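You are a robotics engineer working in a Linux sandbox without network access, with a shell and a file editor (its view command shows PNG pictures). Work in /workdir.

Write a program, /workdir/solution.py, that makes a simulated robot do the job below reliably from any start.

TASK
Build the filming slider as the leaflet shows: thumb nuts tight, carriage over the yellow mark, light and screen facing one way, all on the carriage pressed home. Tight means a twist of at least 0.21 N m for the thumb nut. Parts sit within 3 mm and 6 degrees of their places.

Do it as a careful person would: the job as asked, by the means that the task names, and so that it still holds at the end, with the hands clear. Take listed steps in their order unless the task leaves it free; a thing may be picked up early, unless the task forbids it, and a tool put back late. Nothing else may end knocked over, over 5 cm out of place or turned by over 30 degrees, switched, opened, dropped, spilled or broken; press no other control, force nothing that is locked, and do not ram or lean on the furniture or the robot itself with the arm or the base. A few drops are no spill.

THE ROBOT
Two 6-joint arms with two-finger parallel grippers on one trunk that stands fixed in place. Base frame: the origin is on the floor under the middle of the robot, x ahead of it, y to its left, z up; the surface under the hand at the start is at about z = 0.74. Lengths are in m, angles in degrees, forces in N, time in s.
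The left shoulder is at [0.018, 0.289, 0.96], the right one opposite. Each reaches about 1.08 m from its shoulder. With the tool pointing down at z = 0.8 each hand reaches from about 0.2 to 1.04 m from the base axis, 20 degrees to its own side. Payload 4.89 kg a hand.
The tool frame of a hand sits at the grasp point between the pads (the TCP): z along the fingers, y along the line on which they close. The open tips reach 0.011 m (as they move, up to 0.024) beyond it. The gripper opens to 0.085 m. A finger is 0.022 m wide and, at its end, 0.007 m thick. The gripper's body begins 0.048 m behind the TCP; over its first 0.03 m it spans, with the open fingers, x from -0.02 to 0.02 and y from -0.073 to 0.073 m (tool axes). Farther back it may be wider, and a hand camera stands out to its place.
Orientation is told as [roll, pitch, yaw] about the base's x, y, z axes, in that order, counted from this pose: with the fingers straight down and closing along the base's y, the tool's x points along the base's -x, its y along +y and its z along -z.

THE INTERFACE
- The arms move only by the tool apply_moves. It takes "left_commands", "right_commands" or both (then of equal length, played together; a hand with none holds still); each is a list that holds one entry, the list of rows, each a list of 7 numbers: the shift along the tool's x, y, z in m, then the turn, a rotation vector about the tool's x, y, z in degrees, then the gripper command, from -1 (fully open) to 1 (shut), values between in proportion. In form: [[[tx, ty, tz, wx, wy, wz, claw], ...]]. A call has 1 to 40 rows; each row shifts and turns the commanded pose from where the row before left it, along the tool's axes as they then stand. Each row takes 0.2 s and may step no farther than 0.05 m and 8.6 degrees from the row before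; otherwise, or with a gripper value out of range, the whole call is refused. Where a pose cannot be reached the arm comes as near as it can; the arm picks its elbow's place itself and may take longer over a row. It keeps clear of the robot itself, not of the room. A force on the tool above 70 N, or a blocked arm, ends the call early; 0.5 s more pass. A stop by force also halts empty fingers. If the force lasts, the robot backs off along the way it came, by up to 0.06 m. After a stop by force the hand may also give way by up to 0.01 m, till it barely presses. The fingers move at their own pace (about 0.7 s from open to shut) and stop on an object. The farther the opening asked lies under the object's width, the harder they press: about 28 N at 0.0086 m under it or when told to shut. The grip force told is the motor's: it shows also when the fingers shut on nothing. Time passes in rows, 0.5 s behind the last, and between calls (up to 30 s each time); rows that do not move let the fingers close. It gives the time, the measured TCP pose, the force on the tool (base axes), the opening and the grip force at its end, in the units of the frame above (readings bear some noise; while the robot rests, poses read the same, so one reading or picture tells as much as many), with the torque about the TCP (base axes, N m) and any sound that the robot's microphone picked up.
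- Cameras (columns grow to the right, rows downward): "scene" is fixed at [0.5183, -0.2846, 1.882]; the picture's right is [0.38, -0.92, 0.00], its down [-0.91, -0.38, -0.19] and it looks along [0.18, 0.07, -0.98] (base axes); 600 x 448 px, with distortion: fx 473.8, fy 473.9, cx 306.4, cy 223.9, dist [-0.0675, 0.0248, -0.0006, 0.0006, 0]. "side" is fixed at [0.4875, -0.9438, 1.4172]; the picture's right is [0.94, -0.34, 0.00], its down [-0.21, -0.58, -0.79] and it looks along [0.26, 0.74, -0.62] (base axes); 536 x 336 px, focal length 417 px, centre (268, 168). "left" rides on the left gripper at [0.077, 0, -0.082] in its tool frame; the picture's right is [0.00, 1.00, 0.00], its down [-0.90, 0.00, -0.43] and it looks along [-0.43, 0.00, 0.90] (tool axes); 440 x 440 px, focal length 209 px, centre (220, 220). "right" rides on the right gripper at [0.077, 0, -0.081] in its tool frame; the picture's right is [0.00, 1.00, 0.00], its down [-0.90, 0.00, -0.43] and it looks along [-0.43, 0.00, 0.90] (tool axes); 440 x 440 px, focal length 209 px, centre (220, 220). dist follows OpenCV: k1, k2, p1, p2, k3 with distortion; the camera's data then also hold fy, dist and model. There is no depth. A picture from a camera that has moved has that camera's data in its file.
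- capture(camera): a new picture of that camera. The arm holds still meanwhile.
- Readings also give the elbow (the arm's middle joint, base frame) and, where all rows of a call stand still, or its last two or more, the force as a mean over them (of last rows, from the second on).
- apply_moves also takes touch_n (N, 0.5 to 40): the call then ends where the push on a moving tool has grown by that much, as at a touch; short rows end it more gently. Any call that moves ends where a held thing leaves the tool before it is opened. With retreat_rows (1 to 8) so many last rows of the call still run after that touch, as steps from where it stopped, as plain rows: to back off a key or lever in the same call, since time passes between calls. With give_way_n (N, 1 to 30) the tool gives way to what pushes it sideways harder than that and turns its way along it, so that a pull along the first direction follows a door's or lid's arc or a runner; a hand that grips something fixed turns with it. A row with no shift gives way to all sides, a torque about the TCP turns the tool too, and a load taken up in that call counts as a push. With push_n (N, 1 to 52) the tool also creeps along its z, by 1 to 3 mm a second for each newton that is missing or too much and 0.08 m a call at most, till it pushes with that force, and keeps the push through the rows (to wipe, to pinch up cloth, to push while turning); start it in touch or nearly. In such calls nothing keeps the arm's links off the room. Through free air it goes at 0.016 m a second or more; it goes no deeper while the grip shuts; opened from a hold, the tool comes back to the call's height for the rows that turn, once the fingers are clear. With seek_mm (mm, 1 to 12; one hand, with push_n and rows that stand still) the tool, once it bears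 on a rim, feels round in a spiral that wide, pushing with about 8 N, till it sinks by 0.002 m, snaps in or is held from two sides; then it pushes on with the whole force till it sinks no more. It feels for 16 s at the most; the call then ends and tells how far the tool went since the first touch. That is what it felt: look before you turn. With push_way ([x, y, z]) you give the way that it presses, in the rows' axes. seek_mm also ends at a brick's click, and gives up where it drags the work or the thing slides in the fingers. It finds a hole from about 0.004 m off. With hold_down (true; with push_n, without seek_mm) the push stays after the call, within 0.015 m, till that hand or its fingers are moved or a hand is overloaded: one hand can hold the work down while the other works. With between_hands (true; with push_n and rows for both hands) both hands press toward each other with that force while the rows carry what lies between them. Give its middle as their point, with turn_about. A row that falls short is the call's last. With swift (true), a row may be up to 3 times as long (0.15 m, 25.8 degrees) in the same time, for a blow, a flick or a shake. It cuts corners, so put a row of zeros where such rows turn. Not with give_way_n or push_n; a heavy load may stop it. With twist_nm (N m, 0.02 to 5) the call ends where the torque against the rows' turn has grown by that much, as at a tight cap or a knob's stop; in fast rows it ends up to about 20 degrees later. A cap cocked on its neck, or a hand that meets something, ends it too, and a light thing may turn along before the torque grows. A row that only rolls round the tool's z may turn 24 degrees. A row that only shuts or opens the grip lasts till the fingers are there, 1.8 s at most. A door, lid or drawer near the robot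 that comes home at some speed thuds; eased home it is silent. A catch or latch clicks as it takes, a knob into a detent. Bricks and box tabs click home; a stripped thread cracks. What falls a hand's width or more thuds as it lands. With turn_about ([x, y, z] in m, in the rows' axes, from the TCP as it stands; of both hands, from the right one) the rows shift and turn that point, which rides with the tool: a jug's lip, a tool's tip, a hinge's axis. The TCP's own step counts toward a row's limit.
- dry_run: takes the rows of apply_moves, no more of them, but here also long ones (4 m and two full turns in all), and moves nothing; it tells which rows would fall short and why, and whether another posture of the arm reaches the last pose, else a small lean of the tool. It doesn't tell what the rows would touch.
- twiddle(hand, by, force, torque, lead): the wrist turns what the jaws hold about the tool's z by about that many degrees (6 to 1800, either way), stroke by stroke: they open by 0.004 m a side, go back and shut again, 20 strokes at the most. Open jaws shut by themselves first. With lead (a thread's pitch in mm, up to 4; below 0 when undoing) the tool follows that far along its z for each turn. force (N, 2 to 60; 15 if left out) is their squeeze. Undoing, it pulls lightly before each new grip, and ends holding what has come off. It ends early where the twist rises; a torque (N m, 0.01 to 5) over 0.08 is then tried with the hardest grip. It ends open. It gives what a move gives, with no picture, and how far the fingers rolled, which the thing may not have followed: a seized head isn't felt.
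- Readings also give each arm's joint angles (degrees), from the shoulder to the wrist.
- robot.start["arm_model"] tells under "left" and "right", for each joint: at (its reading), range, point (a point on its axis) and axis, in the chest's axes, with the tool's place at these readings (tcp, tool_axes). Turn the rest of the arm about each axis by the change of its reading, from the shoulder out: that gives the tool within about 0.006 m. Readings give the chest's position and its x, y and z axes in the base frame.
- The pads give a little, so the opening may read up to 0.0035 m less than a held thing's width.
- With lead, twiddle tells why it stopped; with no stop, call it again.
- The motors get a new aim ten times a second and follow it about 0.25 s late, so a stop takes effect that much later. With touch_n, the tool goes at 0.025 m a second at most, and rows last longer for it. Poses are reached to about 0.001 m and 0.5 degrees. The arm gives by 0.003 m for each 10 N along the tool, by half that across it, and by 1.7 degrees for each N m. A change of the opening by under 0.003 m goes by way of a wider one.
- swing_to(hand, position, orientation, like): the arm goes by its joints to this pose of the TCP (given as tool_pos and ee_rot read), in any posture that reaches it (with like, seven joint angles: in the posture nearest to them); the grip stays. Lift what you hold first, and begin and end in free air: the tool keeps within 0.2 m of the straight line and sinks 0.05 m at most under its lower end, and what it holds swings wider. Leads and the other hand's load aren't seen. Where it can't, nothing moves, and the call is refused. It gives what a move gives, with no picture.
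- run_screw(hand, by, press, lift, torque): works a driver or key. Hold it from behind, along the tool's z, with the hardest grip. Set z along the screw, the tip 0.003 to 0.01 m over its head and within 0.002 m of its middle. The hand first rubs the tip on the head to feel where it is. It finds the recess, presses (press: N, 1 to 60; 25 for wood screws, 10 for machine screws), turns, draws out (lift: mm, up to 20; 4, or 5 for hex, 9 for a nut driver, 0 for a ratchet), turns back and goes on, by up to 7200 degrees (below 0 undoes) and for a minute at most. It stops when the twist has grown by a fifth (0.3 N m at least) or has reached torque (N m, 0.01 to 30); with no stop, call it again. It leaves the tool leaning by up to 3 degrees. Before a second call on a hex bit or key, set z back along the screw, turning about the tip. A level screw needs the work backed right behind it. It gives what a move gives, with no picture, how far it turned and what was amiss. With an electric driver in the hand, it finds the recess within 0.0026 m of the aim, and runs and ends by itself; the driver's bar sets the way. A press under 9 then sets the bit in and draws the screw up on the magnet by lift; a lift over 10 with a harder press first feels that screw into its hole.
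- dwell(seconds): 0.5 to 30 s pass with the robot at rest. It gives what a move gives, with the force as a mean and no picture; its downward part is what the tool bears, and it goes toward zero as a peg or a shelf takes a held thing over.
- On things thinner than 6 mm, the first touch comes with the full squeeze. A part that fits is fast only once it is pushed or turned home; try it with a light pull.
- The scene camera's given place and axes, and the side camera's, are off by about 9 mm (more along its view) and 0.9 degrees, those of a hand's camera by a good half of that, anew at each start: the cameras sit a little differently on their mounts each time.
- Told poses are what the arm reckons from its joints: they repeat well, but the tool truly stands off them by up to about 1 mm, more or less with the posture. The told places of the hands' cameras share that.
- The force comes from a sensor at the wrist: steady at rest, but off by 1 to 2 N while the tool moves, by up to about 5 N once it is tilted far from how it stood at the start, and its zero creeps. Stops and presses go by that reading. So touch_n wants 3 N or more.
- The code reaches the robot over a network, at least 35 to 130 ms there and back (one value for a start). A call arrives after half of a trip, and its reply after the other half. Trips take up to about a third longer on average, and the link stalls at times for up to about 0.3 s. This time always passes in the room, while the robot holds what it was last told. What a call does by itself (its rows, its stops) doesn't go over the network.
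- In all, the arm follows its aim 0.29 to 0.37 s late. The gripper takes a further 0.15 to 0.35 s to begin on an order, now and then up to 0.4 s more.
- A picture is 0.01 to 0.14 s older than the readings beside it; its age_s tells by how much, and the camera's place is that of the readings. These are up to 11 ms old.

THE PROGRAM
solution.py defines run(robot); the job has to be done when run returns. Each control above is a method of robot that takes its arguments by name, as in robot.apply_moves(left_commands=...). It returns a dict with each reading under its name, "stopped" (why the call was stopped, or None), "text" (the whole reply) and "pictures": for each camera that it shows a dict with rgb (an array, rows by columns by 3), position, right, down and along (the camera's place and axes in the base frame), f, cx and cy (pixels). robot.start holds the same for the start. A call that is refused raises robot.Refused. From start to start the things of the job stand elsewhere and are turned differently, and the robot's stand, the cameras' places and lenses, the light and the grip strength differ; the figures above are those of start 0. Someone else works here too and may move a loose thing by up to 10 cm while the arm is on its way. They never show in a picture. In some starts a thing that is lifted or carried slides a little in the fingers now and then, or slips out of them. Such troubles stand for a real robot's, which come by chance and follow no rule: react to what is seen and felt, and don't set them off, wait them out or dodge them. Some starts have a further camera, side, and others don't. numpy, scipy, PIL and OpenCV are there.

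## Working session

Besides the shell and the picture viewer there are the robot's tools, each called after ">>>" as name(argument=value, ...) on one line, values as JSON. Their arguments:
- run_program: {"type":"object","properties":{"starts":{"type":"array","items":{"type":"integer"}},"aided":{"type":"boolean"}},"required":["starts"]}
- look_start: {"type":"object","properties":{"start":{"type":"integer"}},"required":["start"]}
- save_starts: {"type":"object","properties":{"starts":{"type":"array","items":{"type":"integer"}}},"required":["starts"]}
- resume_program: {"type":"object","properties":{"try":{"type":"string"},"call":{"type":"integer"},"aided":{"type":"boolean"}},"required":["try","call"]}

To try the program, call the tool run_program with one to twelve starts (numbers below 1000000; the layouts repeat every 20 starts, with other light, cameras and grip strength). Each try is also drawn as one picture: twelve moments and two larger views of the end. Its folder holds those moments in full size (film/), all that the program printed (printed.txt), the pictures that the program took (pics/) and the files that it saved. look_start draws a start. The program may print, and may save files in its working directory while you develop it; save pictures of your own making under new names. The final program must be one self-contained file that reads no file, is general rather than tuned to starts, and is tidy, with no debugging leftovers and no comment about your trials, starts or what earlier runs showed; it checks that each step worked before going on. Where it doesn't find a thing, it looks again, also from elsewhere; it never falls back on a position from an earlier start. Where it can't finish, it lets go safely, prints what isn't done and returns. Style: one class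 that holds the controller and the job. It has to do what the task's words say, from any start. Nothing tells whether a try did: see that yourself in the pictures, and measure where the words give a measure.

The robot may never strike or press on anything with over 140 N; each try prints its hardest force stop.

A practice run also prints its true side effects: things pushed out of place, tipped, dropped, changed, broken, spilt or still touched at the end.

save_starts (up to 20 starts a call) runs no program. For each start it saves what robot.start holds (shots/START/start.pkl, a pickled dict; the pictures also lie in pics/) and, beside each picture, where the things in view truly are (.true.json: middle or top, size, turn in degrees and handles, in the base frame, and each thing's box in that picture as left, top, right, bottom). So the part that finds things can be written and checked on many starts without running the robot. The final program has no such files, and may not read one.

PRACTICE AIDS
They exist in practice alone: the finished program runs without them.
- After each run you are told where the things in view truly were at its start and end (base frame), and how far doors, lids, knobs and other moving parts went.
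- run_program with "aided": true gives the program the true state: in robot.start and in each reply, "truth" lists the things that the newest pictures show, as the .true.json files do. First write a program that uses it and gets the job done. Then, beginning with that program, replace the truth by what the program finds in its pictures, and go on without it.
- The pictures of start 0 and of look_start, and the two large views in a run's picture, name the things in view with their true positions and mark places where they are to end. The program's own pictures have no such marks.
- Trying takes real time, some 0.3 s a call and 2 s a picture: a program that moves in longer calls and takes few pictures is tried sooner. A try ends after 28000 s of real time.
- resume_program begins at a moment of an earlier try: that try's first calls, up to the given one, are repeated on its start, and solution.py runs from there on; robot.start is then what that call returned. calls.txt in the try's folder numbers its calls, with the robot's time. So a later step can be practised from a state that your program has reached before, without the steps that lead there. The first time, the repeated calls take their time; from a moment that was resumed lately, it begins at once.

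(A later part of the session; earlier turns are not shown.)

View /workdir/v/fin.png

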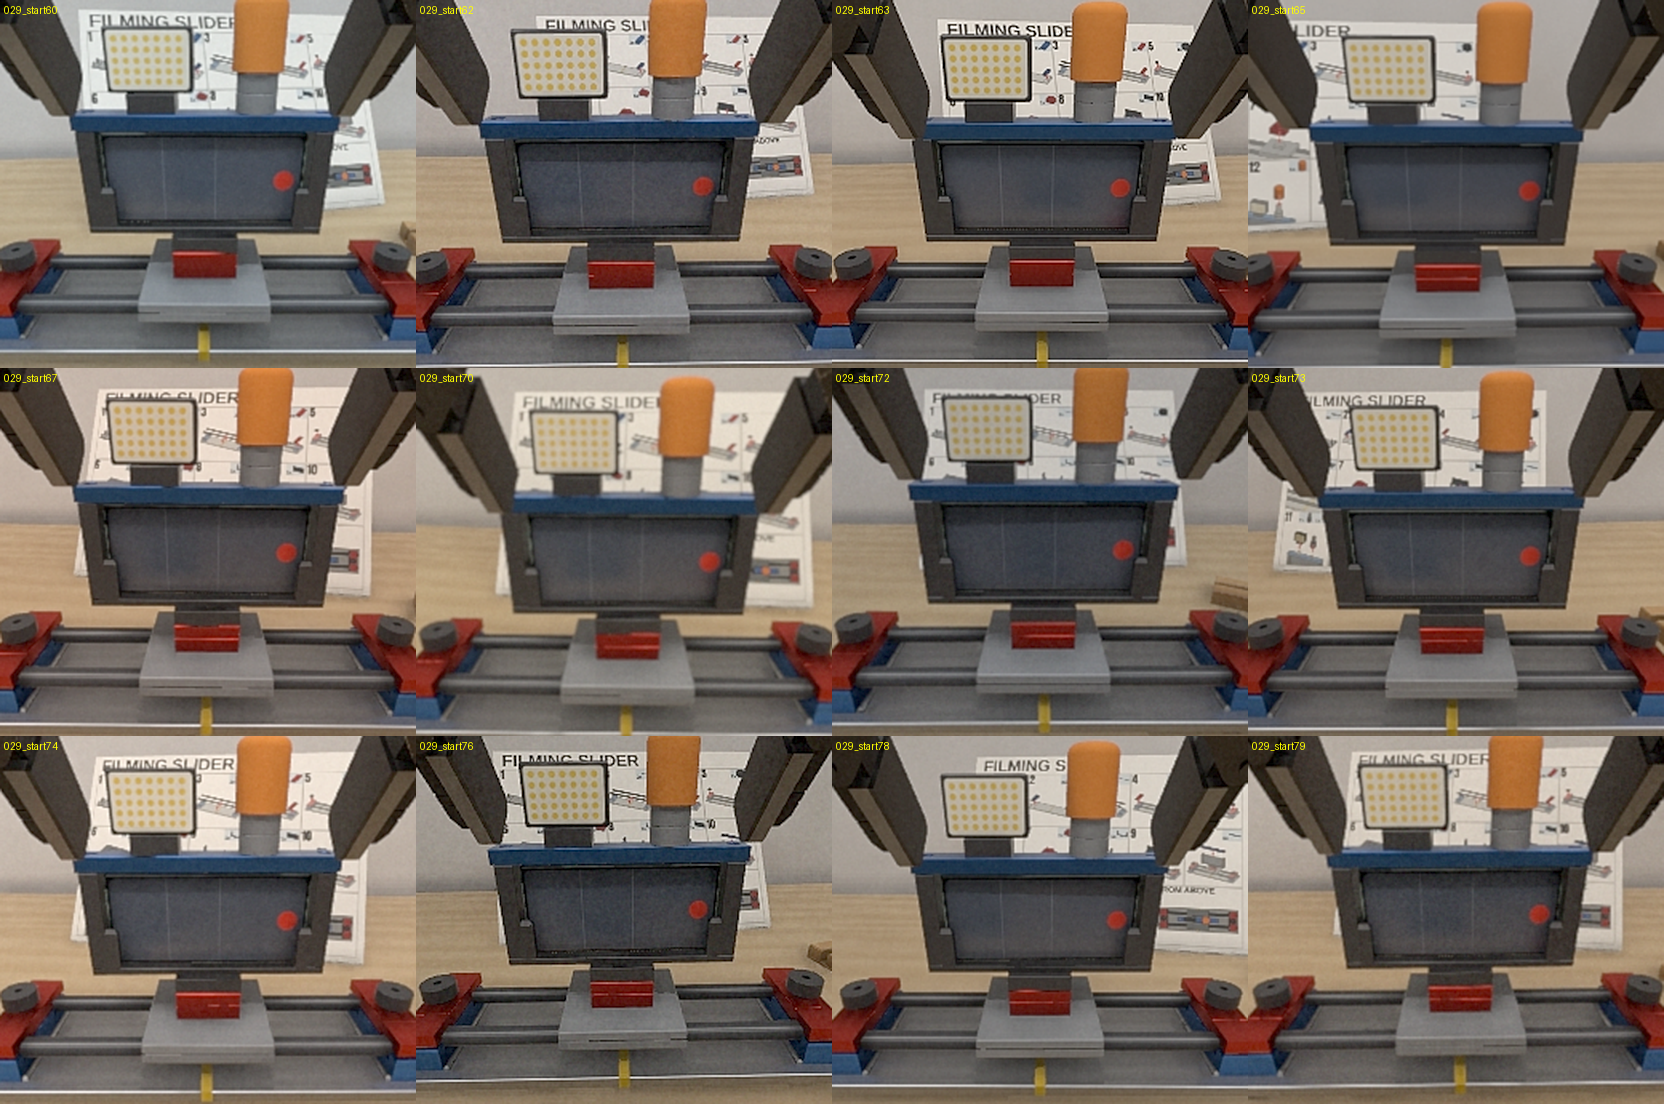

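View /workdir/v/leaf.png

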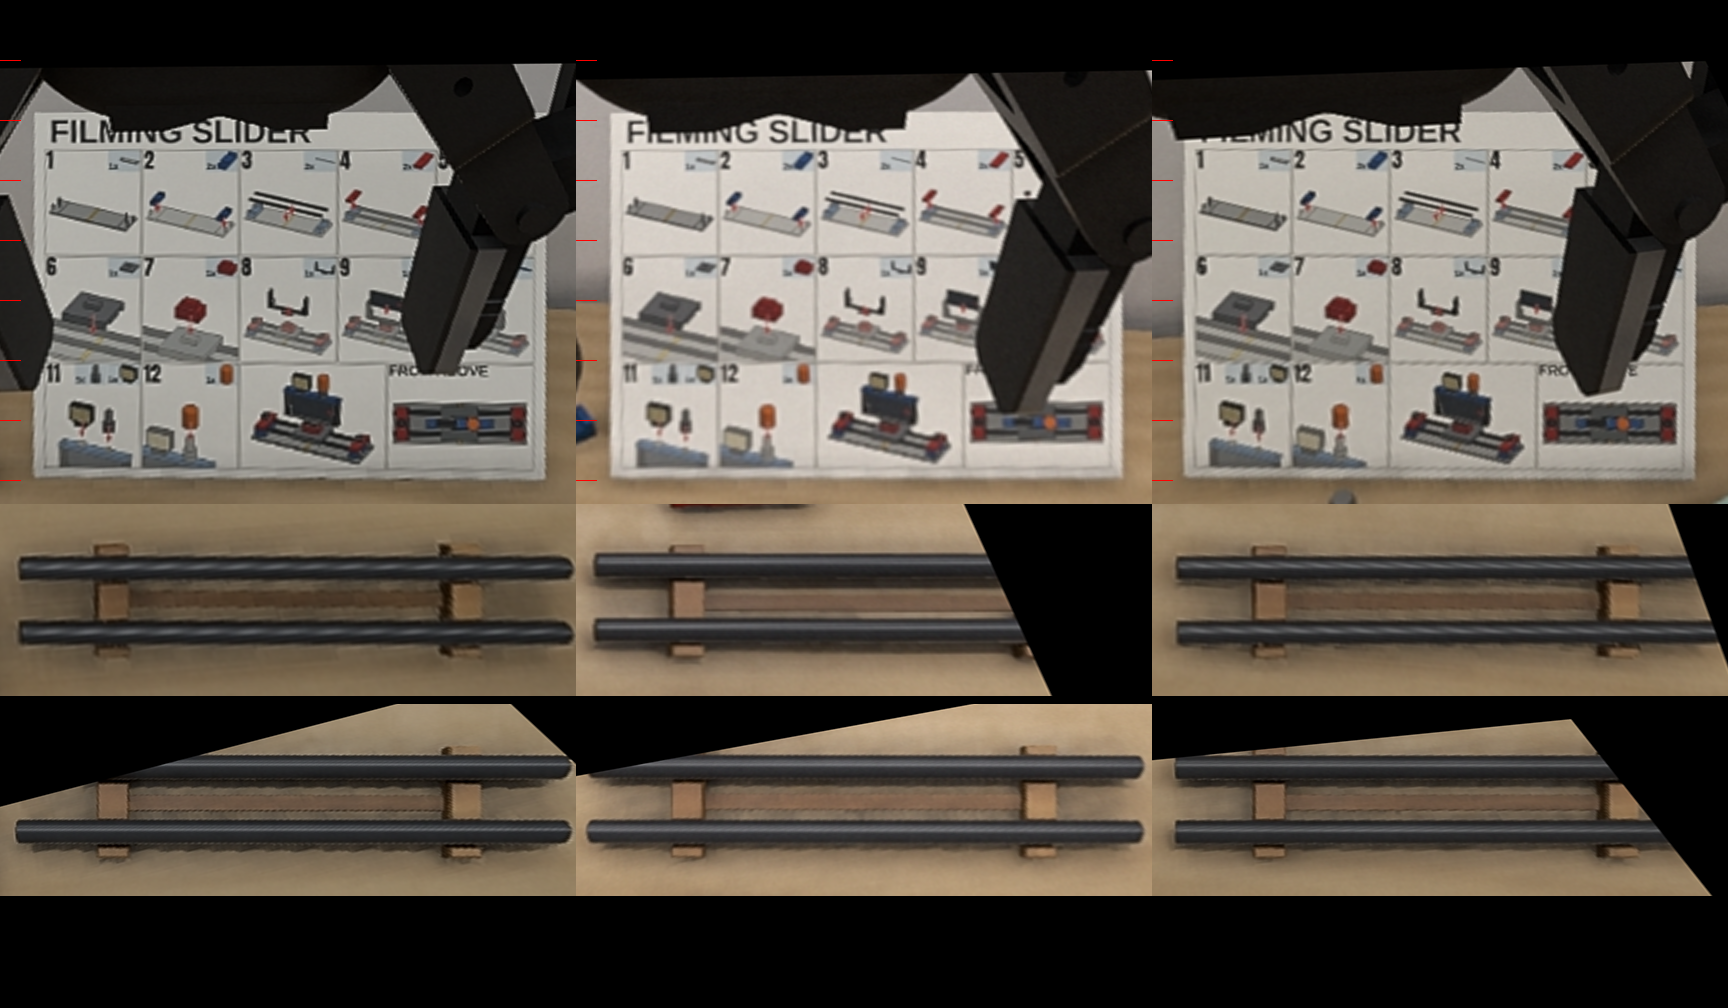

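```bash
cd /workdir && grep -v '^   ' runs/023_start14/log.txt | grep -E "STEP|MISHAP|hunt|located|CHECKP" | sed -n '/STEP microphone/,$p' | head -16 | cut -c1-170; grep -n -A22 "STEP microphone" runs/023_start14/log.txt | grep '#' | tail -6 | cut -c1-200; cat runs/023_start14/printed.txt | head; python3 rec.py 023_start14 566 568 570 572 574 576 half=110 N=480 raw=1
```

```text
STEP microphone left (8.522e-16 3.021e-13 4.429e-13) 6.911
MISHAP the microphone slipped out of the fingers
CHECKPOINT 541
hunt microphone 0.2005 (0.398 0.4569 0.754) (0.6493 -0.1888 0.9353)
located 0.05992 0.2543 (0.3473 0.4007 0.7693) (-0.08273 0.3129 -0.9462) 5.257e-05
located 0.2963 0.5695 (0.6086 -0.2136 0.8003) (-0.9711 0.2363 0.03282) 0.0452
located 0.2564 0.4894 (0.6214 -0.1975 0.8051) (-0.4719 -0.58 0.664) 0.03613
MISHAP the microphone was not found again
CHECKPOINT 576
hunt microphone 0.2228 (0.3981 0.4574 0.754) (0.6493 -0.1888 0.9353)
located 0.04 0.1985 (0.3059 0.4389 0.7678) (-3.773e-16 3.176e-16 1) -1.554e-15
located 0.2793 0.5413 (0.6068 -0.2136 0.8036) (-0.9828 0.1807 0.03748) 0.04834
located 0.3193 0.5557 (0.6319 -0.2375 0.7985) (-0.193 0.9777 0.08292) 0.04201
MISHAP the microphone is not where it was
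CHECKPOINT 616
hunt microphone 0.1979 (0.3982 0.456 0.754) (0.6341 -0.2082 0.7962)
995-   #516 1361.5 apply l 2  (0.6369 0.3202 0.795) F (0.2 0.2 0.4) T (-0.04 0.05 0.01) w 0.018 30.7 
996-   #517 look left 
999-   #518 1363.5 apply l 5  (0.6369 0.3201 0.8298) F (0.3 0.3 -0.1) T (-0.04 0.06 -0.01) w 0.0176 30.3 
1000-   #519 1369.5 apply l 25  (0.6529 -0.1901 1.013) F (0.2 0.5 -0.2) T (-0.08 0.05 0.01) w 0.0176 30.9 
1001-   #520 1371.3 apply l 5  (0.6521 -0.1896 1.001) F (0.5 0.4 0.6) T (-0.07 0.09 0.01) w 0.0176 30.8 
1002-   #521 look left 
Mishap: the phone does not go on
Mishap: the microphone slipped out of the fingers
Mishap: the microphone was not found again
Mishap: the microphone is not where it was
Mishap: the microphone is not where it was
Mishap: the microphone was not found again
Mishap: the microphone was not found again
Not done: gave up after 6 attempts; still to put on: microphone, windscreen
built 14 calls 736 cpu 431 ['snap', 'snap', 'pop', 'snap', 'snap', 'snap']
```

View /workdir/v/r.png

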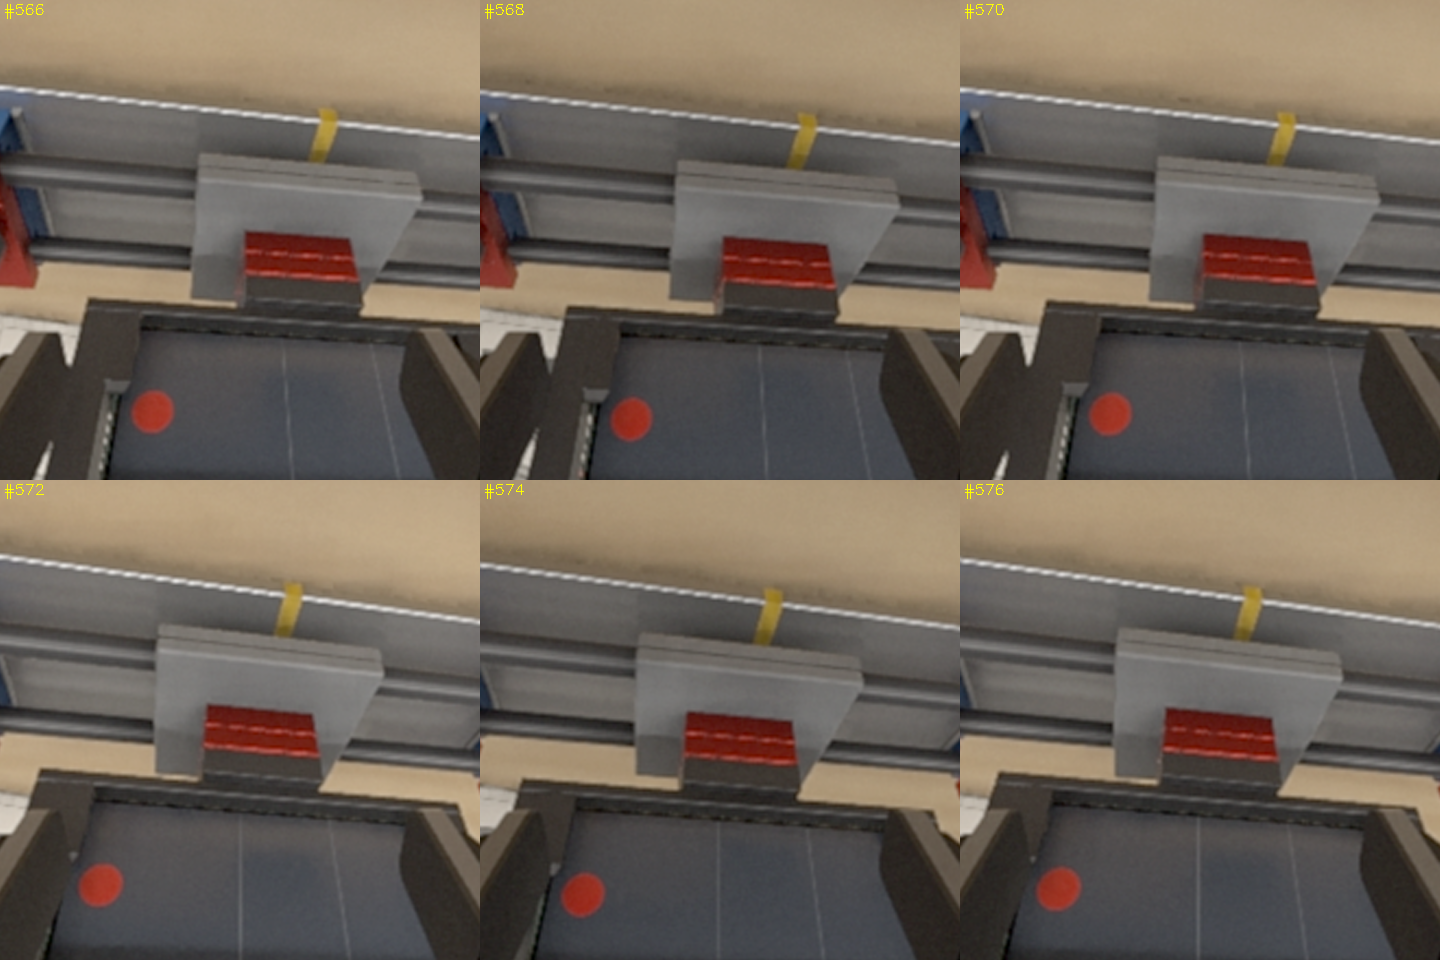

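View /workdir/runs/023_start14/film.png

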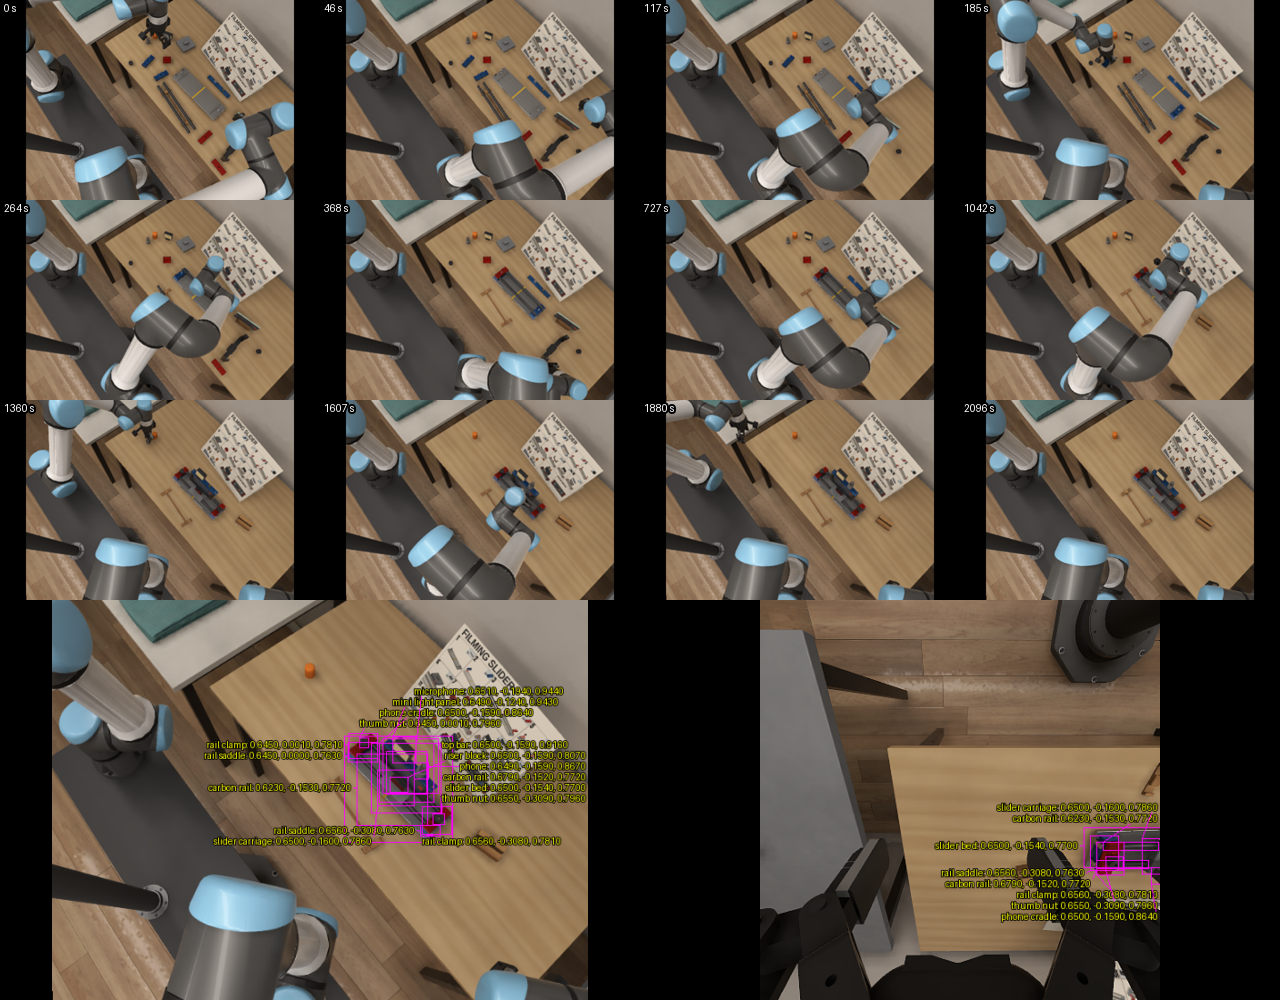

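```bash
cd /workdir && sed -n 1000,1052p runs/023_start14/log.txt | grep -v -E "^(hold|held|bed|tower|gauge|support)" | cut -c1-175
```

```text
   #519 1369.5 apply l 25  (0.6529 -0.1901 1.013) F (0.2 0.5 -0.2) T (-0.08 0.05 0.01) w 0.0176 30.9 
   #520 1371.3 apply l 5  (0.6521 -0.1896 1.001) F (0.5 0.4 0.6) T (-0.07 0.09 0.01) w 0.0176 30.8 
   #521 look left 
hover [-0.64 0.41 31.17 | -0.07 0.12 0.07]
   #522 1374.3 apply l 5  (0.6518 -0.1901 0.9909) F (1.1 0.4 3.9) T (0.08 0.01 0.05) w 0.0176 30.7 
      >  (heard: snap)
   #523 look left 
SLID 0.25
hover [2.01 3.97 15.36 | 1.10 -0.84 -0.19]
   #524 1376.7 apply l 3  (0.6485 -0.1893 0.9911) F (1.1 -0.8 1.2) T (-0.07 -0.02 -0.02) w 0.0176 31.2 
near [0.72 0.44 15.53 | 0.86 -0.47 -0.29]
   #525 1377.9 apply l 2  (0.6483 -0.1888 0.9913) F (0.5 -0.1 -1.6) T (-0.09 -0.01 -0.01) w 0.0176 30.5 
near [-0.05 -0.57 15.68 | 0.07 -0.23 0.01]
   #526 1379.1 apply l 2  (0.6492 -0.1895 0.9911) F (0.2 0.2 0.1) T (-0.11 -0.03 -0.01) w 0.0176 30.9 
near [0.63 0.22 15.47 | -0.02 -0.18 0.01]
   #527 1380.3 apply l 2  (0.6492 -0.1897 0.991) F (0.4 -0.8 3) T (-0.01 -0.01 -0.02) w 0.0176 31 
near [0.73 0.26 15.38 | 0.03 -0.10 0.01]
   #528 1381.9 apply l 28 {'touch_n': 3.5} (0.6491 -0.1891 0.9911) F (1 -0.9 1.5) T (-0.07 0 -0.03) w 0.0176 30.7 stopped in row 4 (left hand): the force on the tool changed b
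down [0.27 0.22 15.48 | 0.07 -0.23 0.01] ()
   #529 1383.3 apply l 3  (0.6491 -0.1891 0.9911) F (0.6 -0.8 0.9) T (-0.01 -0.01 -0.03) w 0.0176 31.3 
   #530 1384.8 apply l 3  (0.6492 -0.1893 0.991) F (0.8 -1.1 3.1) T (0 0.01 -0.02) w 0.0176 30.9 
   #531 1386.2 apply l 3  (0.6492 -0.1892 0.9909) F (1.1 -1.3 3.4) T (0.03 0.04 -0.03) w 0.0176 30.7 
   #532 1387.6 apply l 3  (0.6493 -0.1893 0.9909) F (0.9 -1 5.4) T (0.04 0.01 -0.03) w 0.0176 30.8 
   #533 1389.0 apply l 3  (0.6493 -0.1893 0.9909) F (1 -1.1 5.1) T (0.05 0.01 -0.03) w 0.0176 30.8 
   #534 1390.5 apply l 3  (0.6493 -0.1894 0.9908) F (1.2 -1.2 6.7) T (-0.04 -0.05 -0.02) w 0.0176 30.7 
   #535 1391.9 apply l 3  (0.6493 -0.1893 0.9908) F (1.2 -1.4 6.6) T (0.01 -0.04 -0.03) w 0.0176 30.8 
   #536 1393.3 apply l 3  (0.6493 -0.1893 0.9908) F (1 -1.2 6.6) T (0 -0.05 -0.04) w 0.0176 30.6 
   #537 1394.7 apply l 3  (0.6492 -0.1892 0.9908) F (1.3 -1.7 8.6) T (-0.02 -0.06 -0.05) w 0.0176 30.6 
pressed False 5.6 [0.15 0.33 15.17 | 0.08 -0.01 -0.09] ()
felt False 5.6 [0.15 0.33 15.17 | 0.08 -0.01 -0.09] ()
   #538 1396.7 apply l 5  (0.6492 -0.1887 0.9928) F (0.1 0.8 -4.3) T (-0.08 0.04 0) w 0.0176 30.4 
   #539 1398.1 apply l 3  (0.6492 -0.1892 0.9957) F (0.2 1.3 -5.5) T (-0.18 0.09 0) w 0.0176 30.8 
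   #540 look left 
SLID 0.25
```

```bash
cd /workdir && ls && wc -l src/*.py && cat mkfinal.py
```

```text
ba.py
base.py
col.py
crop.py
dev.py
dev2.py
dev3.py
ed.py
ex1.py
fin.py
final_v1.py
lay.py
meas.pkl
meas.py
mk.sh
mkfinal.py
mont.py
p1.py
p10.py
p11.py
p2.py
p3.py
p4.py
p5.py
p6.py
p7.py
p8.py
p9.py
pics
rec.py
runs
shots
solution.py
src
src_old1
src_old2
st.py
start0
t1.py
t10.py
t11.py
t12.py
t13.py
t14.py
t15.py
t16.py
t17.py
t18.py
t19.py
t2.py
t20.py
t21.py
t22.py
t23.py
t24.py
t25.py
t26.py
t27.py
t28.py
t29.py
t3.py
t30.py
t31.py
t32.py
t4.py
t5.py
t6.py
t7.py
t8.py
t9.py
tl.py
tloc.py
tw.py
v
   221 src/a_geom.py
   169 src/b_kinds.py
   463 src/c_vision.py
   361 src/d_class.py
   781 src/e_job.py
   186 src/z_dev.py
     8 src/z_dev1.py
    28 src/z_exp.py
  2217 total
import ast, re, sys
src = "".join(open("/workdir/src/%s.py" % n).read() for n in "a_geom b_kinds c_vision d_class e_job".split())
lines = [l for l in src.split("\n") if not re.match(r"\s*self\.(note|checkpoint)\(", l) and not l.endswith("# DEV")]
text = "\n".join(lines).rstrip("\n") + '\n\n\ndef run(robot):\n    SliderBuilder(robot).build()\n'
text = re.sub(r"\n{4,}", "\n\n\n", text)
tree = ast.parse(text)
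open(sys.argv[1], "w").write(text)
print(len(text.split("\n")), "lines; long:", [(i + 1, len(l)) for i, l in enumerate(text.split("\n")) if len(l) > 120])
defs = [n.name for n in ast.walk(tree) if isinstance(n, (ast.FunctionDef, ast.ClassDef))]
defs += [t.id for n in tree.body if isinstance(n, ast.Assign) for t in n.targets if isinstance(t, ast.Name)]
defs += [a.asname or a.name for n in tree.body if isinstance(n, (ast.Import, ast.ImportFrom)) for a in n.names]
print("used once:", [d for d in defs if len(re.findall(r"\b%s\b" % d, text)) < 2])
for f in ast.walk(tree):
    if isinstance(f, ast.FunctionDef):
        stored = {n.id for n in ast.walk(f) if isinstance(n, ast.Name) and isinstance(n.ctx, ast.Store)} | {a.arg for a in f.args.args}
        loaded = {n.id for n in ast.walk(f) if isinstance(n, ast.Name) and isinstance(n.ctx, ast.Load)}
        if stored - loaded - {"_"}:
            print("unused in", f.name, stored - loaded - {"_"})
```

```bash
cd /workdir && cat src/d_class.py
```

```text
# ------------------------------------------------------------------------------------ the job

SIDE = {"left": 1, "right": -1}
KIT = ("rail", "rail", "cradle", "phone", "carriage", "bar", "saddle", "saddle", "clamp", "clamp", "riser",
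       "windscreen", "light", "microphone", "nut", "nut")
# The leaflet's steps: the part, what it goes on, where on that, and how far it slides on; in millimetres.
STEPS = (("saddle", "bed", (155, 0, 12.2), 48), ("saddle", "bed", (-155, 0, 12.2), 48),
         ("rail", "bed", (0, 28, 24.2), 10), ("rail", "bed", (0, -28, 24.2), 10),
         ("clamp", "bed", (-155, 0, 35), 25.3), ("clamp", "bed", (155, 0, 35), 25.3),
         ("nut", "bed", (-155, 0, 47), 13.3), ("nut", "bed", (155, 0, 47), 13.3),
         ("carriage", "bed", (0, 0, 30.6), 8.6), ("riser", "carriage", (0, 0, 17.9), 11.2),
         ("cradle", "riser", (0, 0, 24.1), 11.4), ("phone", "cradle", (0, 0, 19), 82.5),
         ("bar", "cradle", (0, 0, 92), 9.5), ("light", "bar", (-35, 0, 11), 11.2),
         ("microphone", "bar", (35, 0, 11), 12), ("windscreen", "microphone", (0, 0, 26), 29))
LATCHING = ("riser", "cradle", "bar", "light", "microphone", "windscreen")
# How far above its place a part that does not latch may come to bear, and still count as home.
SLACK = {"nut": 0.009, "phone": 0.012}
# Where to try next, beside its place, when a part catches.
NUDGES = 0.9 * MM * np.array([(0, 0), (0, 0), (0, 1), (0, -1), (1, 0), (-1, 0), (1, 1), (-1, -1), (-1, 1), (1, -1)])
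# The twist asked for in each round on a nut: the later, lesser one is within the reach of a weak grip.
NUT_TORQUES = 3 * (0.3,) + 5 * (0.26,)
ATTEMPTS = 8
TROUBLES = (RuntimeError, ValueError, LookupError, cv2.error)
WORK_DEPTH = 0.38  # how far behind the bed's middle parts are sought
TRUNK_ROOM = 0.25  # how far the wrists keep from the robot's own axis
DRAG_OPENING = 0.009


class SliderBuilder:
    """Drives the two arms and builds the slider."""

    def __init__(self, robot):
        self.robot = robot
        self.state = dict(robot.start)
        self.sounds = []
        self.trim = {hand: np.zeros(3) for hand in HANDS}
        self.arms = {hand: self.measure_arm(robot.start, hand) for hand in HANDS}
        self.claw = {hand: -1.0 for hand in HANDS}
        self.mounts = {hand: np.eye(4) for hand in HANDS}
        self.tint = {hand: None for hand in HANDS}
        self.held = {hand: None for hand in HANDS}
        self.missed = {hand: [] for hand in HANDS}
        self.table = 0.74
        self.area = None
        self.mishaps = 0
        self.things = []
        self.lost = [new_thing(name) for name in KIT]
        self.bed = new_thing("bed")
        self.built = [self.bed]

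    # ---- readings and plain moves

    def act(self, control, **arguments):
        """Uses one of the robot's controls and keeps its readings."""
        reply = getattr(self.robot, control)(**arguments)
        self.state.update(reply)
        self.sounds += str(reply.get("heard", "")).replace(",", " ").split()
        self.follow()
        return reply

    def follow(self):
        """Lets held things follow their hands, and notices when one has left the fingers."""
        for hand, held in self.held.items():
            if held:
                held.thing.pose = self.tool(hand) @ held.seat
                if self.opening(hand) < held.width - 0.003 or "left the tool" in (self.state["stopped"] or ""):
                    self.held[hand] = None
                    self.forget(held.thing)
                    raise RuntimeError("the %s slipped out of the fingers" % held.thing.name)

    def forget(self, thing):
        """Marks a thing as one that has to be found again."""
        self.things = [other for other in self.things if other is not thing]
        self.lost.append(thing)

    def tool(self, hand):
        T = np.eye(4)
        T[:3, :3] = Rotation.from_euler("xyz", self.state[hand + "_ee_rot"], degrees=True).as_matrix() * (-1, 1, -1)
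        T[:3, 3] = self.state[hand + "_tool_pos"] + self.trim[hand]
        return T

    def opening(self, hand):
        return float(np.clip(self.state[hand + "_grip_width"], 0, FULL_OPENING))

    def rows(self, hand, poses, step):
        """Rows that lead from the present pose through the given ones."""
        rows, here = [], self.tool(hand)
        for goal in poses:
            turn = untwist(inv(here) @ goal)[3:]
            shift = goal[:3, 3] - here[:3, 3]
            count = int(max(1, np.ceil(norm(shift) / step), np.ceil(norm(turn) / (8.5 * DEG))))
            for k in range(count):
                axes = here[:3, :3] @ twist(np.r_[0, 0, 0, turn * k / count])[:3, :3]
                rows.append([*map(float, np.r_[shift @ axes, turn / DEG] / count), self.claw[hand]])
            here = goal
        return rows

    def still(self, hand, count):
        return [[0.0] * 6 + [self.claw[hand]]] * count

    def play(self, hand, rows, **options):
        """Runs rows and tells why they were stopped, if they were."""
        for first in range(0, len(rows), 40):
            if self.act("apply_moves", **{hand + "_commands": [rows[first:first + 40]]}, **options)["stopped"]:
                break
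        return self.state["stopped"]

    def move(self, hand, *poses, step=0.03, rest=0, **options):
        return self.play(hand, self.rows(hand, poses, step) + self.still(hand, rest), **options)

    def set_opening(self, hand, opening):
        self.claw[hand] = float(np.clip(1 - 2 * opening / FULL_OPENING, -1, 1))

    def grip(self, hand, opening):
        """Brings the fingers to an opening, or as far as they get."""
        self.set_opening(hand, opening)
        self.play(hand, self.still(hand, 2))

    # ---- reach and room

    @staticmethod
    def measure_arm(start, hand):
        """The shoulder's place and the links' lengths, from the arm's model."""
        model = start["arm_model"][hand]
        base, _, _, elbow, wrist, hinge, flange = np.array(model["point"])
        across = np.array(model["axis"][1])
        centre = flange + np.dot(hinge - flange, model["axis"][6]) * np.array(model["axis"][6])

        def length(link):
            return norm(link - across * (link @ across))

        return Record(shoulder=base + start["chest position"], upper=length(elbow - base), fore=length(wrist - elbow),
                      offset=abs((hinge - base) @ across), wrist=norm(centre - hinge),
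                      hand=norm(centre - model["tcp"]))

    def posture(self, hand, T):
        """For a tool pose: the reach left, the last joint's angle, and points along wrist and forearm."""
        arm = self.arms[hand]
        centre = T[:3, 3] - arm.hand * T[:3, 2]
        out = centre - arm.shoulder
        heading = np.arctan2(out[1], out[0]) + SIDE[hand] * np.arcsin(min(arm.offset / norm(out[:2]), 1))
        across = np.array([-np.sin(heading), np.cos(heading), 0])
        ahead = np.cross(T[:3, 2], across)
        ahead /= norm(ahead)
        hinge = centre - arm.wrist * ahead
        wrist = hinge + SIDE[hand] * arm.offset * across
        span = norm(wrist - arm.shoulder)
        along = (wrist - arm.shoulder) / span
        part = (span ** 2 + arm.upper ** 2 - arm.fore ** 2) / (2 * span)
        elbow = arm.shoulder + part * along + np.sqrt(max(arm.upper ** 2 - part ** 2, 0)) * np.cross(along, across)
        roll = np.arccos(np.clip(-T[:3, 0] @ ahead, -1, 1)) / DEG
        links = np.vstack([np.linspace(centre, hinge, 3), np.linspace(hinge, wrist, 3), np.linspace(wrist, elbow, 7)])
        return Record(spare=arm.upper + arm.fore - span, roll=roll, links=links, heading=heading / DEG)

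    def reaches(self, hand, T):
        posture = self.posture(hand, T)
        return posture.spare > 0.008 and posture.roll < 155 and norm(posture.links[:6, :2], axis=1).min() > TRUNK_ROOM

    def drawn_in(self, hand, T):
        """T, brought toward the shoulder till the arm reaches it."""
        inward = (self.arms[hand].shoulder - T[:3, 3])[:2]
        for _ in range(80):
            if self.posture(hand, T).spare > 0.008:
                break
            T = shifted(T, *(0.005 * inward / norm(inward)))
        return T

    def clear(self, hand, T, opening, margin, skip=(), load=None):
        """Whether hand, wrist and load keep the margin from all known things but those to skip."""
        links = self.posture(hand, T).links
        bodies = [(gripper_shape(2 * int(np.ceil(opening / 0.002))), T, 0), (HAND_BODY, T, 0.005)]
        if load:
            bodies.append((load.thing.shape, T @ load.seat, 0))
        if any(heights(shape, at).min() < self.table + max(margin - 0.01, -0.0002) for shape, at, _ in bodies):
            return False
        for thing in self.things + self.lost:
            if thing.pose is None or any(thing is other for other in skip) or (load and thing is load.thing):
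                continue
            room = margin + (0.008 if thing.name in ("leaflet", "prop") else 0)
            if any(touching(shape, at, thing.shape, thing.pose, room + more) for shape, at, more in bodies):
                return False
            local = carry(inv(thing.pose), links)[:, None]
            if norm(local - np.clip(local, *thing.shape.bounds), axis=2).min() < 0.068 + room:
                return False
        return True

    def crossing(self, hand, start, goal):
        """Poses between two, turning the wrist the way that its joint allows."""
        ends = []
        for T in (start, goal):
            yaw, *slant = hand_angles(T)
            heading = self.posture(hand, T).heading
            ends.append(np.r_[T[:3, 3], heading + wrap(yaw - heading), slant])
        change = ends[1] - ends[0]
        count = int(np.ceil(max(norm(change[:3]) / 0.02, norm(change[3:]) / 4.1, 0.1)))
        return [hand_pose(q[:3], *q[3:]) for q in np.linspace(*ends, count + 1)]

    def route(self, hand, goal):
        """Three clear legs to the goal: up, across and down."""
        start, load = self.tool(hand), self.held[hand]
        opening = max(self.opening(hand), FULL_OPENING * (1 - self.claw[hand]) / 2)
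        lowest = max(start[2, 3], goal[2, 3])
        for margin in (0.022, 0.008):
            for height in lowest + np.arange(0, 0.32, 0.02):
                up, over = (self.drawn_in(hand, shifted(T, z=height - T[2, 3])) for T in (start, goal))
                legs = [self.crossing(hand, *ends) for ends in ((start, up), (up, over), (over, goal))]
                if all(self.clear(hand, T, opening, room, load=load)
                       for leg, room in zip((legs[1], legs[0][2:], legs[2][:-1]), (margin, 0, 0)) for T in leg):
                    return legs
        raise RuntimeError("no clear way for the %s hand" % hand)

    def travel(self, hand, goal):
        """Takes a hand through free air to a pose, with the other one out of its way."""
        other = HANDS[hand == "left"]
        if norm(self.tool(other)[:3, 3] - self.home(other)[:3, 3]) > 0.03:
            self.fly(other, self.home(other))
        self.fly(hand, goal)

    def home(self, hand):
        return hand_pose([0.42, 0.66 * SIDE[hand], self.table + 0.3])

    def fly(self, hand, goal):
        poses = []
        for leg in self.route(hand, goal):
            if norm(untwist(inv(leg[0]) @ leg[-1])) > 0.002:
                poses += leg[2:-1:2] + [leg[-1]] * 2
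        stop = self.move(hand, *poses, goal, step=0.045)
        if stop or not alike(self.tool(hand), goal, 0.01, 3):
            self.missed[hand].append(goal)
            raise RuntimeError("the %s arm did not get there: %s" % (hand, stop or "it fell short"))

    def misses(self, hand, T):
        """How often the hand has failed to get to a pose like this one."""
        return sum(alike(T, goal, 0.12, 25) for goal in self.missed[hand])

    # ---- looking

    def look(self, hand):
        """A picture from a hand's camera, with all that is needed to measure in it."""
        picture = self.act("capture", camera=hand)["pictures"][hand]
        told = np.eye(4)
        told[:3, :3] = Rotation.from_matrix(np.array([picture[k] for k in ("right", "down", "along")]).T).as_matrix()
        told[:3, 3] = picture["position"]
        self.trim[hand] = self.trim[hand] + told[:3, 3] - carry(self.tool(hand), CAMERA_AT)
        self.follow()
        rgb = np.asarray(picture["rgb"])
        view = Record(hand=hand, told=told, camera=told @ self.mounts[hand], rgb=rgb, channels=edge_channels(rgb),
                      f=picture["f"], centre=np.array([picture["cx"], picture["cy"]]) - 0.5,
                      tool=self.tool(hand), gripper=gripper_shape(round(self.opening(hand) / MM)))
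        view.open = ~grow(silhouette(view, view.gripper, view.tool), 6)
        tint = tints(rgb)
        table = table_tint(tint, view.open)
        if table is not None:
            self.tint[hand] = table
        if self.tint[hand] is None:
            raise RuntimeError("the %s camera does not show the table" % hand)
        view.colours = colour_maps(tint - self.tint[hand])
        return view

    def viewpoint(self, hand, target, distance, yaw, lean=0):
        """A pose that the hand can take to see a point from about that distance and side."""
        for further in (0, 0.04, 0.08, 0.14):
            for turn, more in ((0, 0), (0, 12), (0, 24), (0.5, 12), (0.5, 24), (1, 24), (1, 36), (1, 48)):
                heading = self.posture(hand, hand_pose(target)).heading
                T = hand_pose([0, 0, 0], yaw + turn * wrap(heading - yaw), lean + more)
                T = shifted(T, *(target - carry(T, CAMERA_AT + (distance + further) * SIGHT)))
                if self.reaches(hand, T) and self.clear(hand, T, FULL_OPENING, 0.022) and self.misses(hand, T) < 2:
                    return T
        raise RuntimeError("the %s hand cannot look there" % hand)

    def look_at(self, hand, target, distance, yaw, lean=0):
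        self.set_opening(hand, FULL_OPENING)
        self.travel(hand, self.viewpoint(hand, np.asarray(target), distance, yaw, lean))
        return self.look(hand)

    def rating(self, views, thing):
        """How well the views that show the thing's place bear it out."""
        total = weight = 0
        for view in views:
            colour, share = colour_match(view, thing, self.things)
            if share > 0.4:
                total += share * max(colour, 0) * edge_match(view, thing, self.things)[0]
                weight += share
        return total / (weight + 0.3)

    def borne_out(self, views, thing):
        """Whether the views show the thing where it is taken to be."""
        return self.rating(views, thing) > 0.2 and agreement(views, thing, self.things) > 0.6

    def settle(self, views, thing, kick=0.0):
        """Fits a thing that lies on a level surface, also from poses that far off."""
        turn = kick / thing.shape.radius
        kicks = [s * np.array([x, y, 0, 0, 0, z]) for s in SIDES if kick
                 for x, y, z in ((kick, 0, 0), (0, kick, 0), (0, 0, turn), (0, kick / 2, turn), (0, kick / 2, -turn))]
        turns = thing.period or 10 < tilt_of(thing.pose) < 170
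        return best_fit(views, thing, self.things, kicks, (5, 5, 0), (0, 0, 6 if turns else 0))

    def rests(self, thing, faces):
        """Poses in which the thing lies on the table, over the origin, after each of some turns."""
        poses = [twist(np.r_[0, 0, 0, DEG * face]) @ pose(*-thing.shape.middle) for face in faces]
        return [levelled(thing.shape, T, self.table) for T in poses]

    def recognise(self, views, thing, rests=()):
        """Looks for a thing anywhere in the views, standing or in one of the rests; puts it at its best pose
        and gives its rating."""
        rests = [pose(z=self.table + HOLDER_HEIGHT * (thing.name in HOLDERS)), *rests]
        known, others = thing.pose, [other for other in self.things if other is not thing]
        found = [pair for view in views for rest in rests for pair in candidates(view, thing, rest, others)]
        fits, tried = [], []
        for _, T in sorted(found, key=itemgetter(0), reverse=True):
            repeated = any(alike(T, earlier, 0.003, 0.003 / thing.shape.radius / DEG) for earlier in tried)
            too_far = thing is not self.bed and (inv(self.bed.pose) @ T)[1, 3] > WORK_DEPTH
            if repeated or too_far or len(tried) > 6 + len(rests):
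                continue
            tried.append(T)
            for flip in (0, 180) if thing.period == 360 else (0,):
                middle = pose(*carry(T, thing.shape.middle))
                thing.pose = middle @ pose(yaw=flip) @ inv(middle) @ T
                self.settle(views, thing)
                fits.append((self.rating(views, thing), thing.pose))
        for _, thing.pose in sorted(fits, key=itemgetter(0), reverse=True)[:3]:
            self.settle(views, thing, 0.005)
            fits.append((self.rating(views, thing), thing.pose))
            if fits[-1][0] > 0.45:
                break
        rating, thing.pose = max([(0.0, known), *fits], key=itemgetter(0))
        return rating

    def locate(self, views, thing, guesses, last):
        """Fits a thing in any pose from each of the guesses, and puts it at the best pose.

        It must neither sink into the table nor float.  Of poses that look alike, the one turned least from the last
        known pose is taken.
        """
        def tried(T, free=True):
            thing.pose = T
            best_fit(views, thing, self.things, [], 4, 5) if free else self.settle(views, thing)
            merit = self.rating(views, thing) - 0.01 * norm(untwist(inv(last) @ thing.pose)[3:]) + 0.03 * (not free)
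            if thing.name in PALE_SIDE:
                merit += 0.06 * np.clip(facing(views, thing, self.things), -1, 1)
            return merit, thing.pose

        def unlikely(T):
            gap = heights(thing.shape, T).min() - self.table
            borne = gap > 0 and any(touching(thing.shape, T, other.shape, other.pose, 0.004) for other in self.things)
            return 0 if borne else 0.2 * ramp(abs(gap), 0.0015, 0.004)

        _, best = max(map(tried, guesses), key=itemgetter(0))
        levels = self.table + HOLDER_HEIGHT * np.arange(1 + (thing.name in HOLDERS))
        fits = []
        for flip in 180 * np.eye(4, 3):
            merit, T = tried(turned(thing.shape, best, flip))
            if thing.name == "rail":
                T = turned(thing.shape, T, (-np.arctan2(T[2, 1], T[2, 2]) / DEG, 0, 0))
            squared = [tried(levelled(thing.shape, T, level), free=False) for level in levels]
            leaning = [] if any(alike(T, square, 0.003, 5) for _, square in squared) else [(merit - unlikely(T), T)]
            fits += leaning + squared
        self.note("fits", [(merit, T[2, :3], 1000 * (heights(thing.shape, T).min() - self.table)) for merit, T in fits])
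        _, thing.pose = max(fits, key=itemgetter(0))
```

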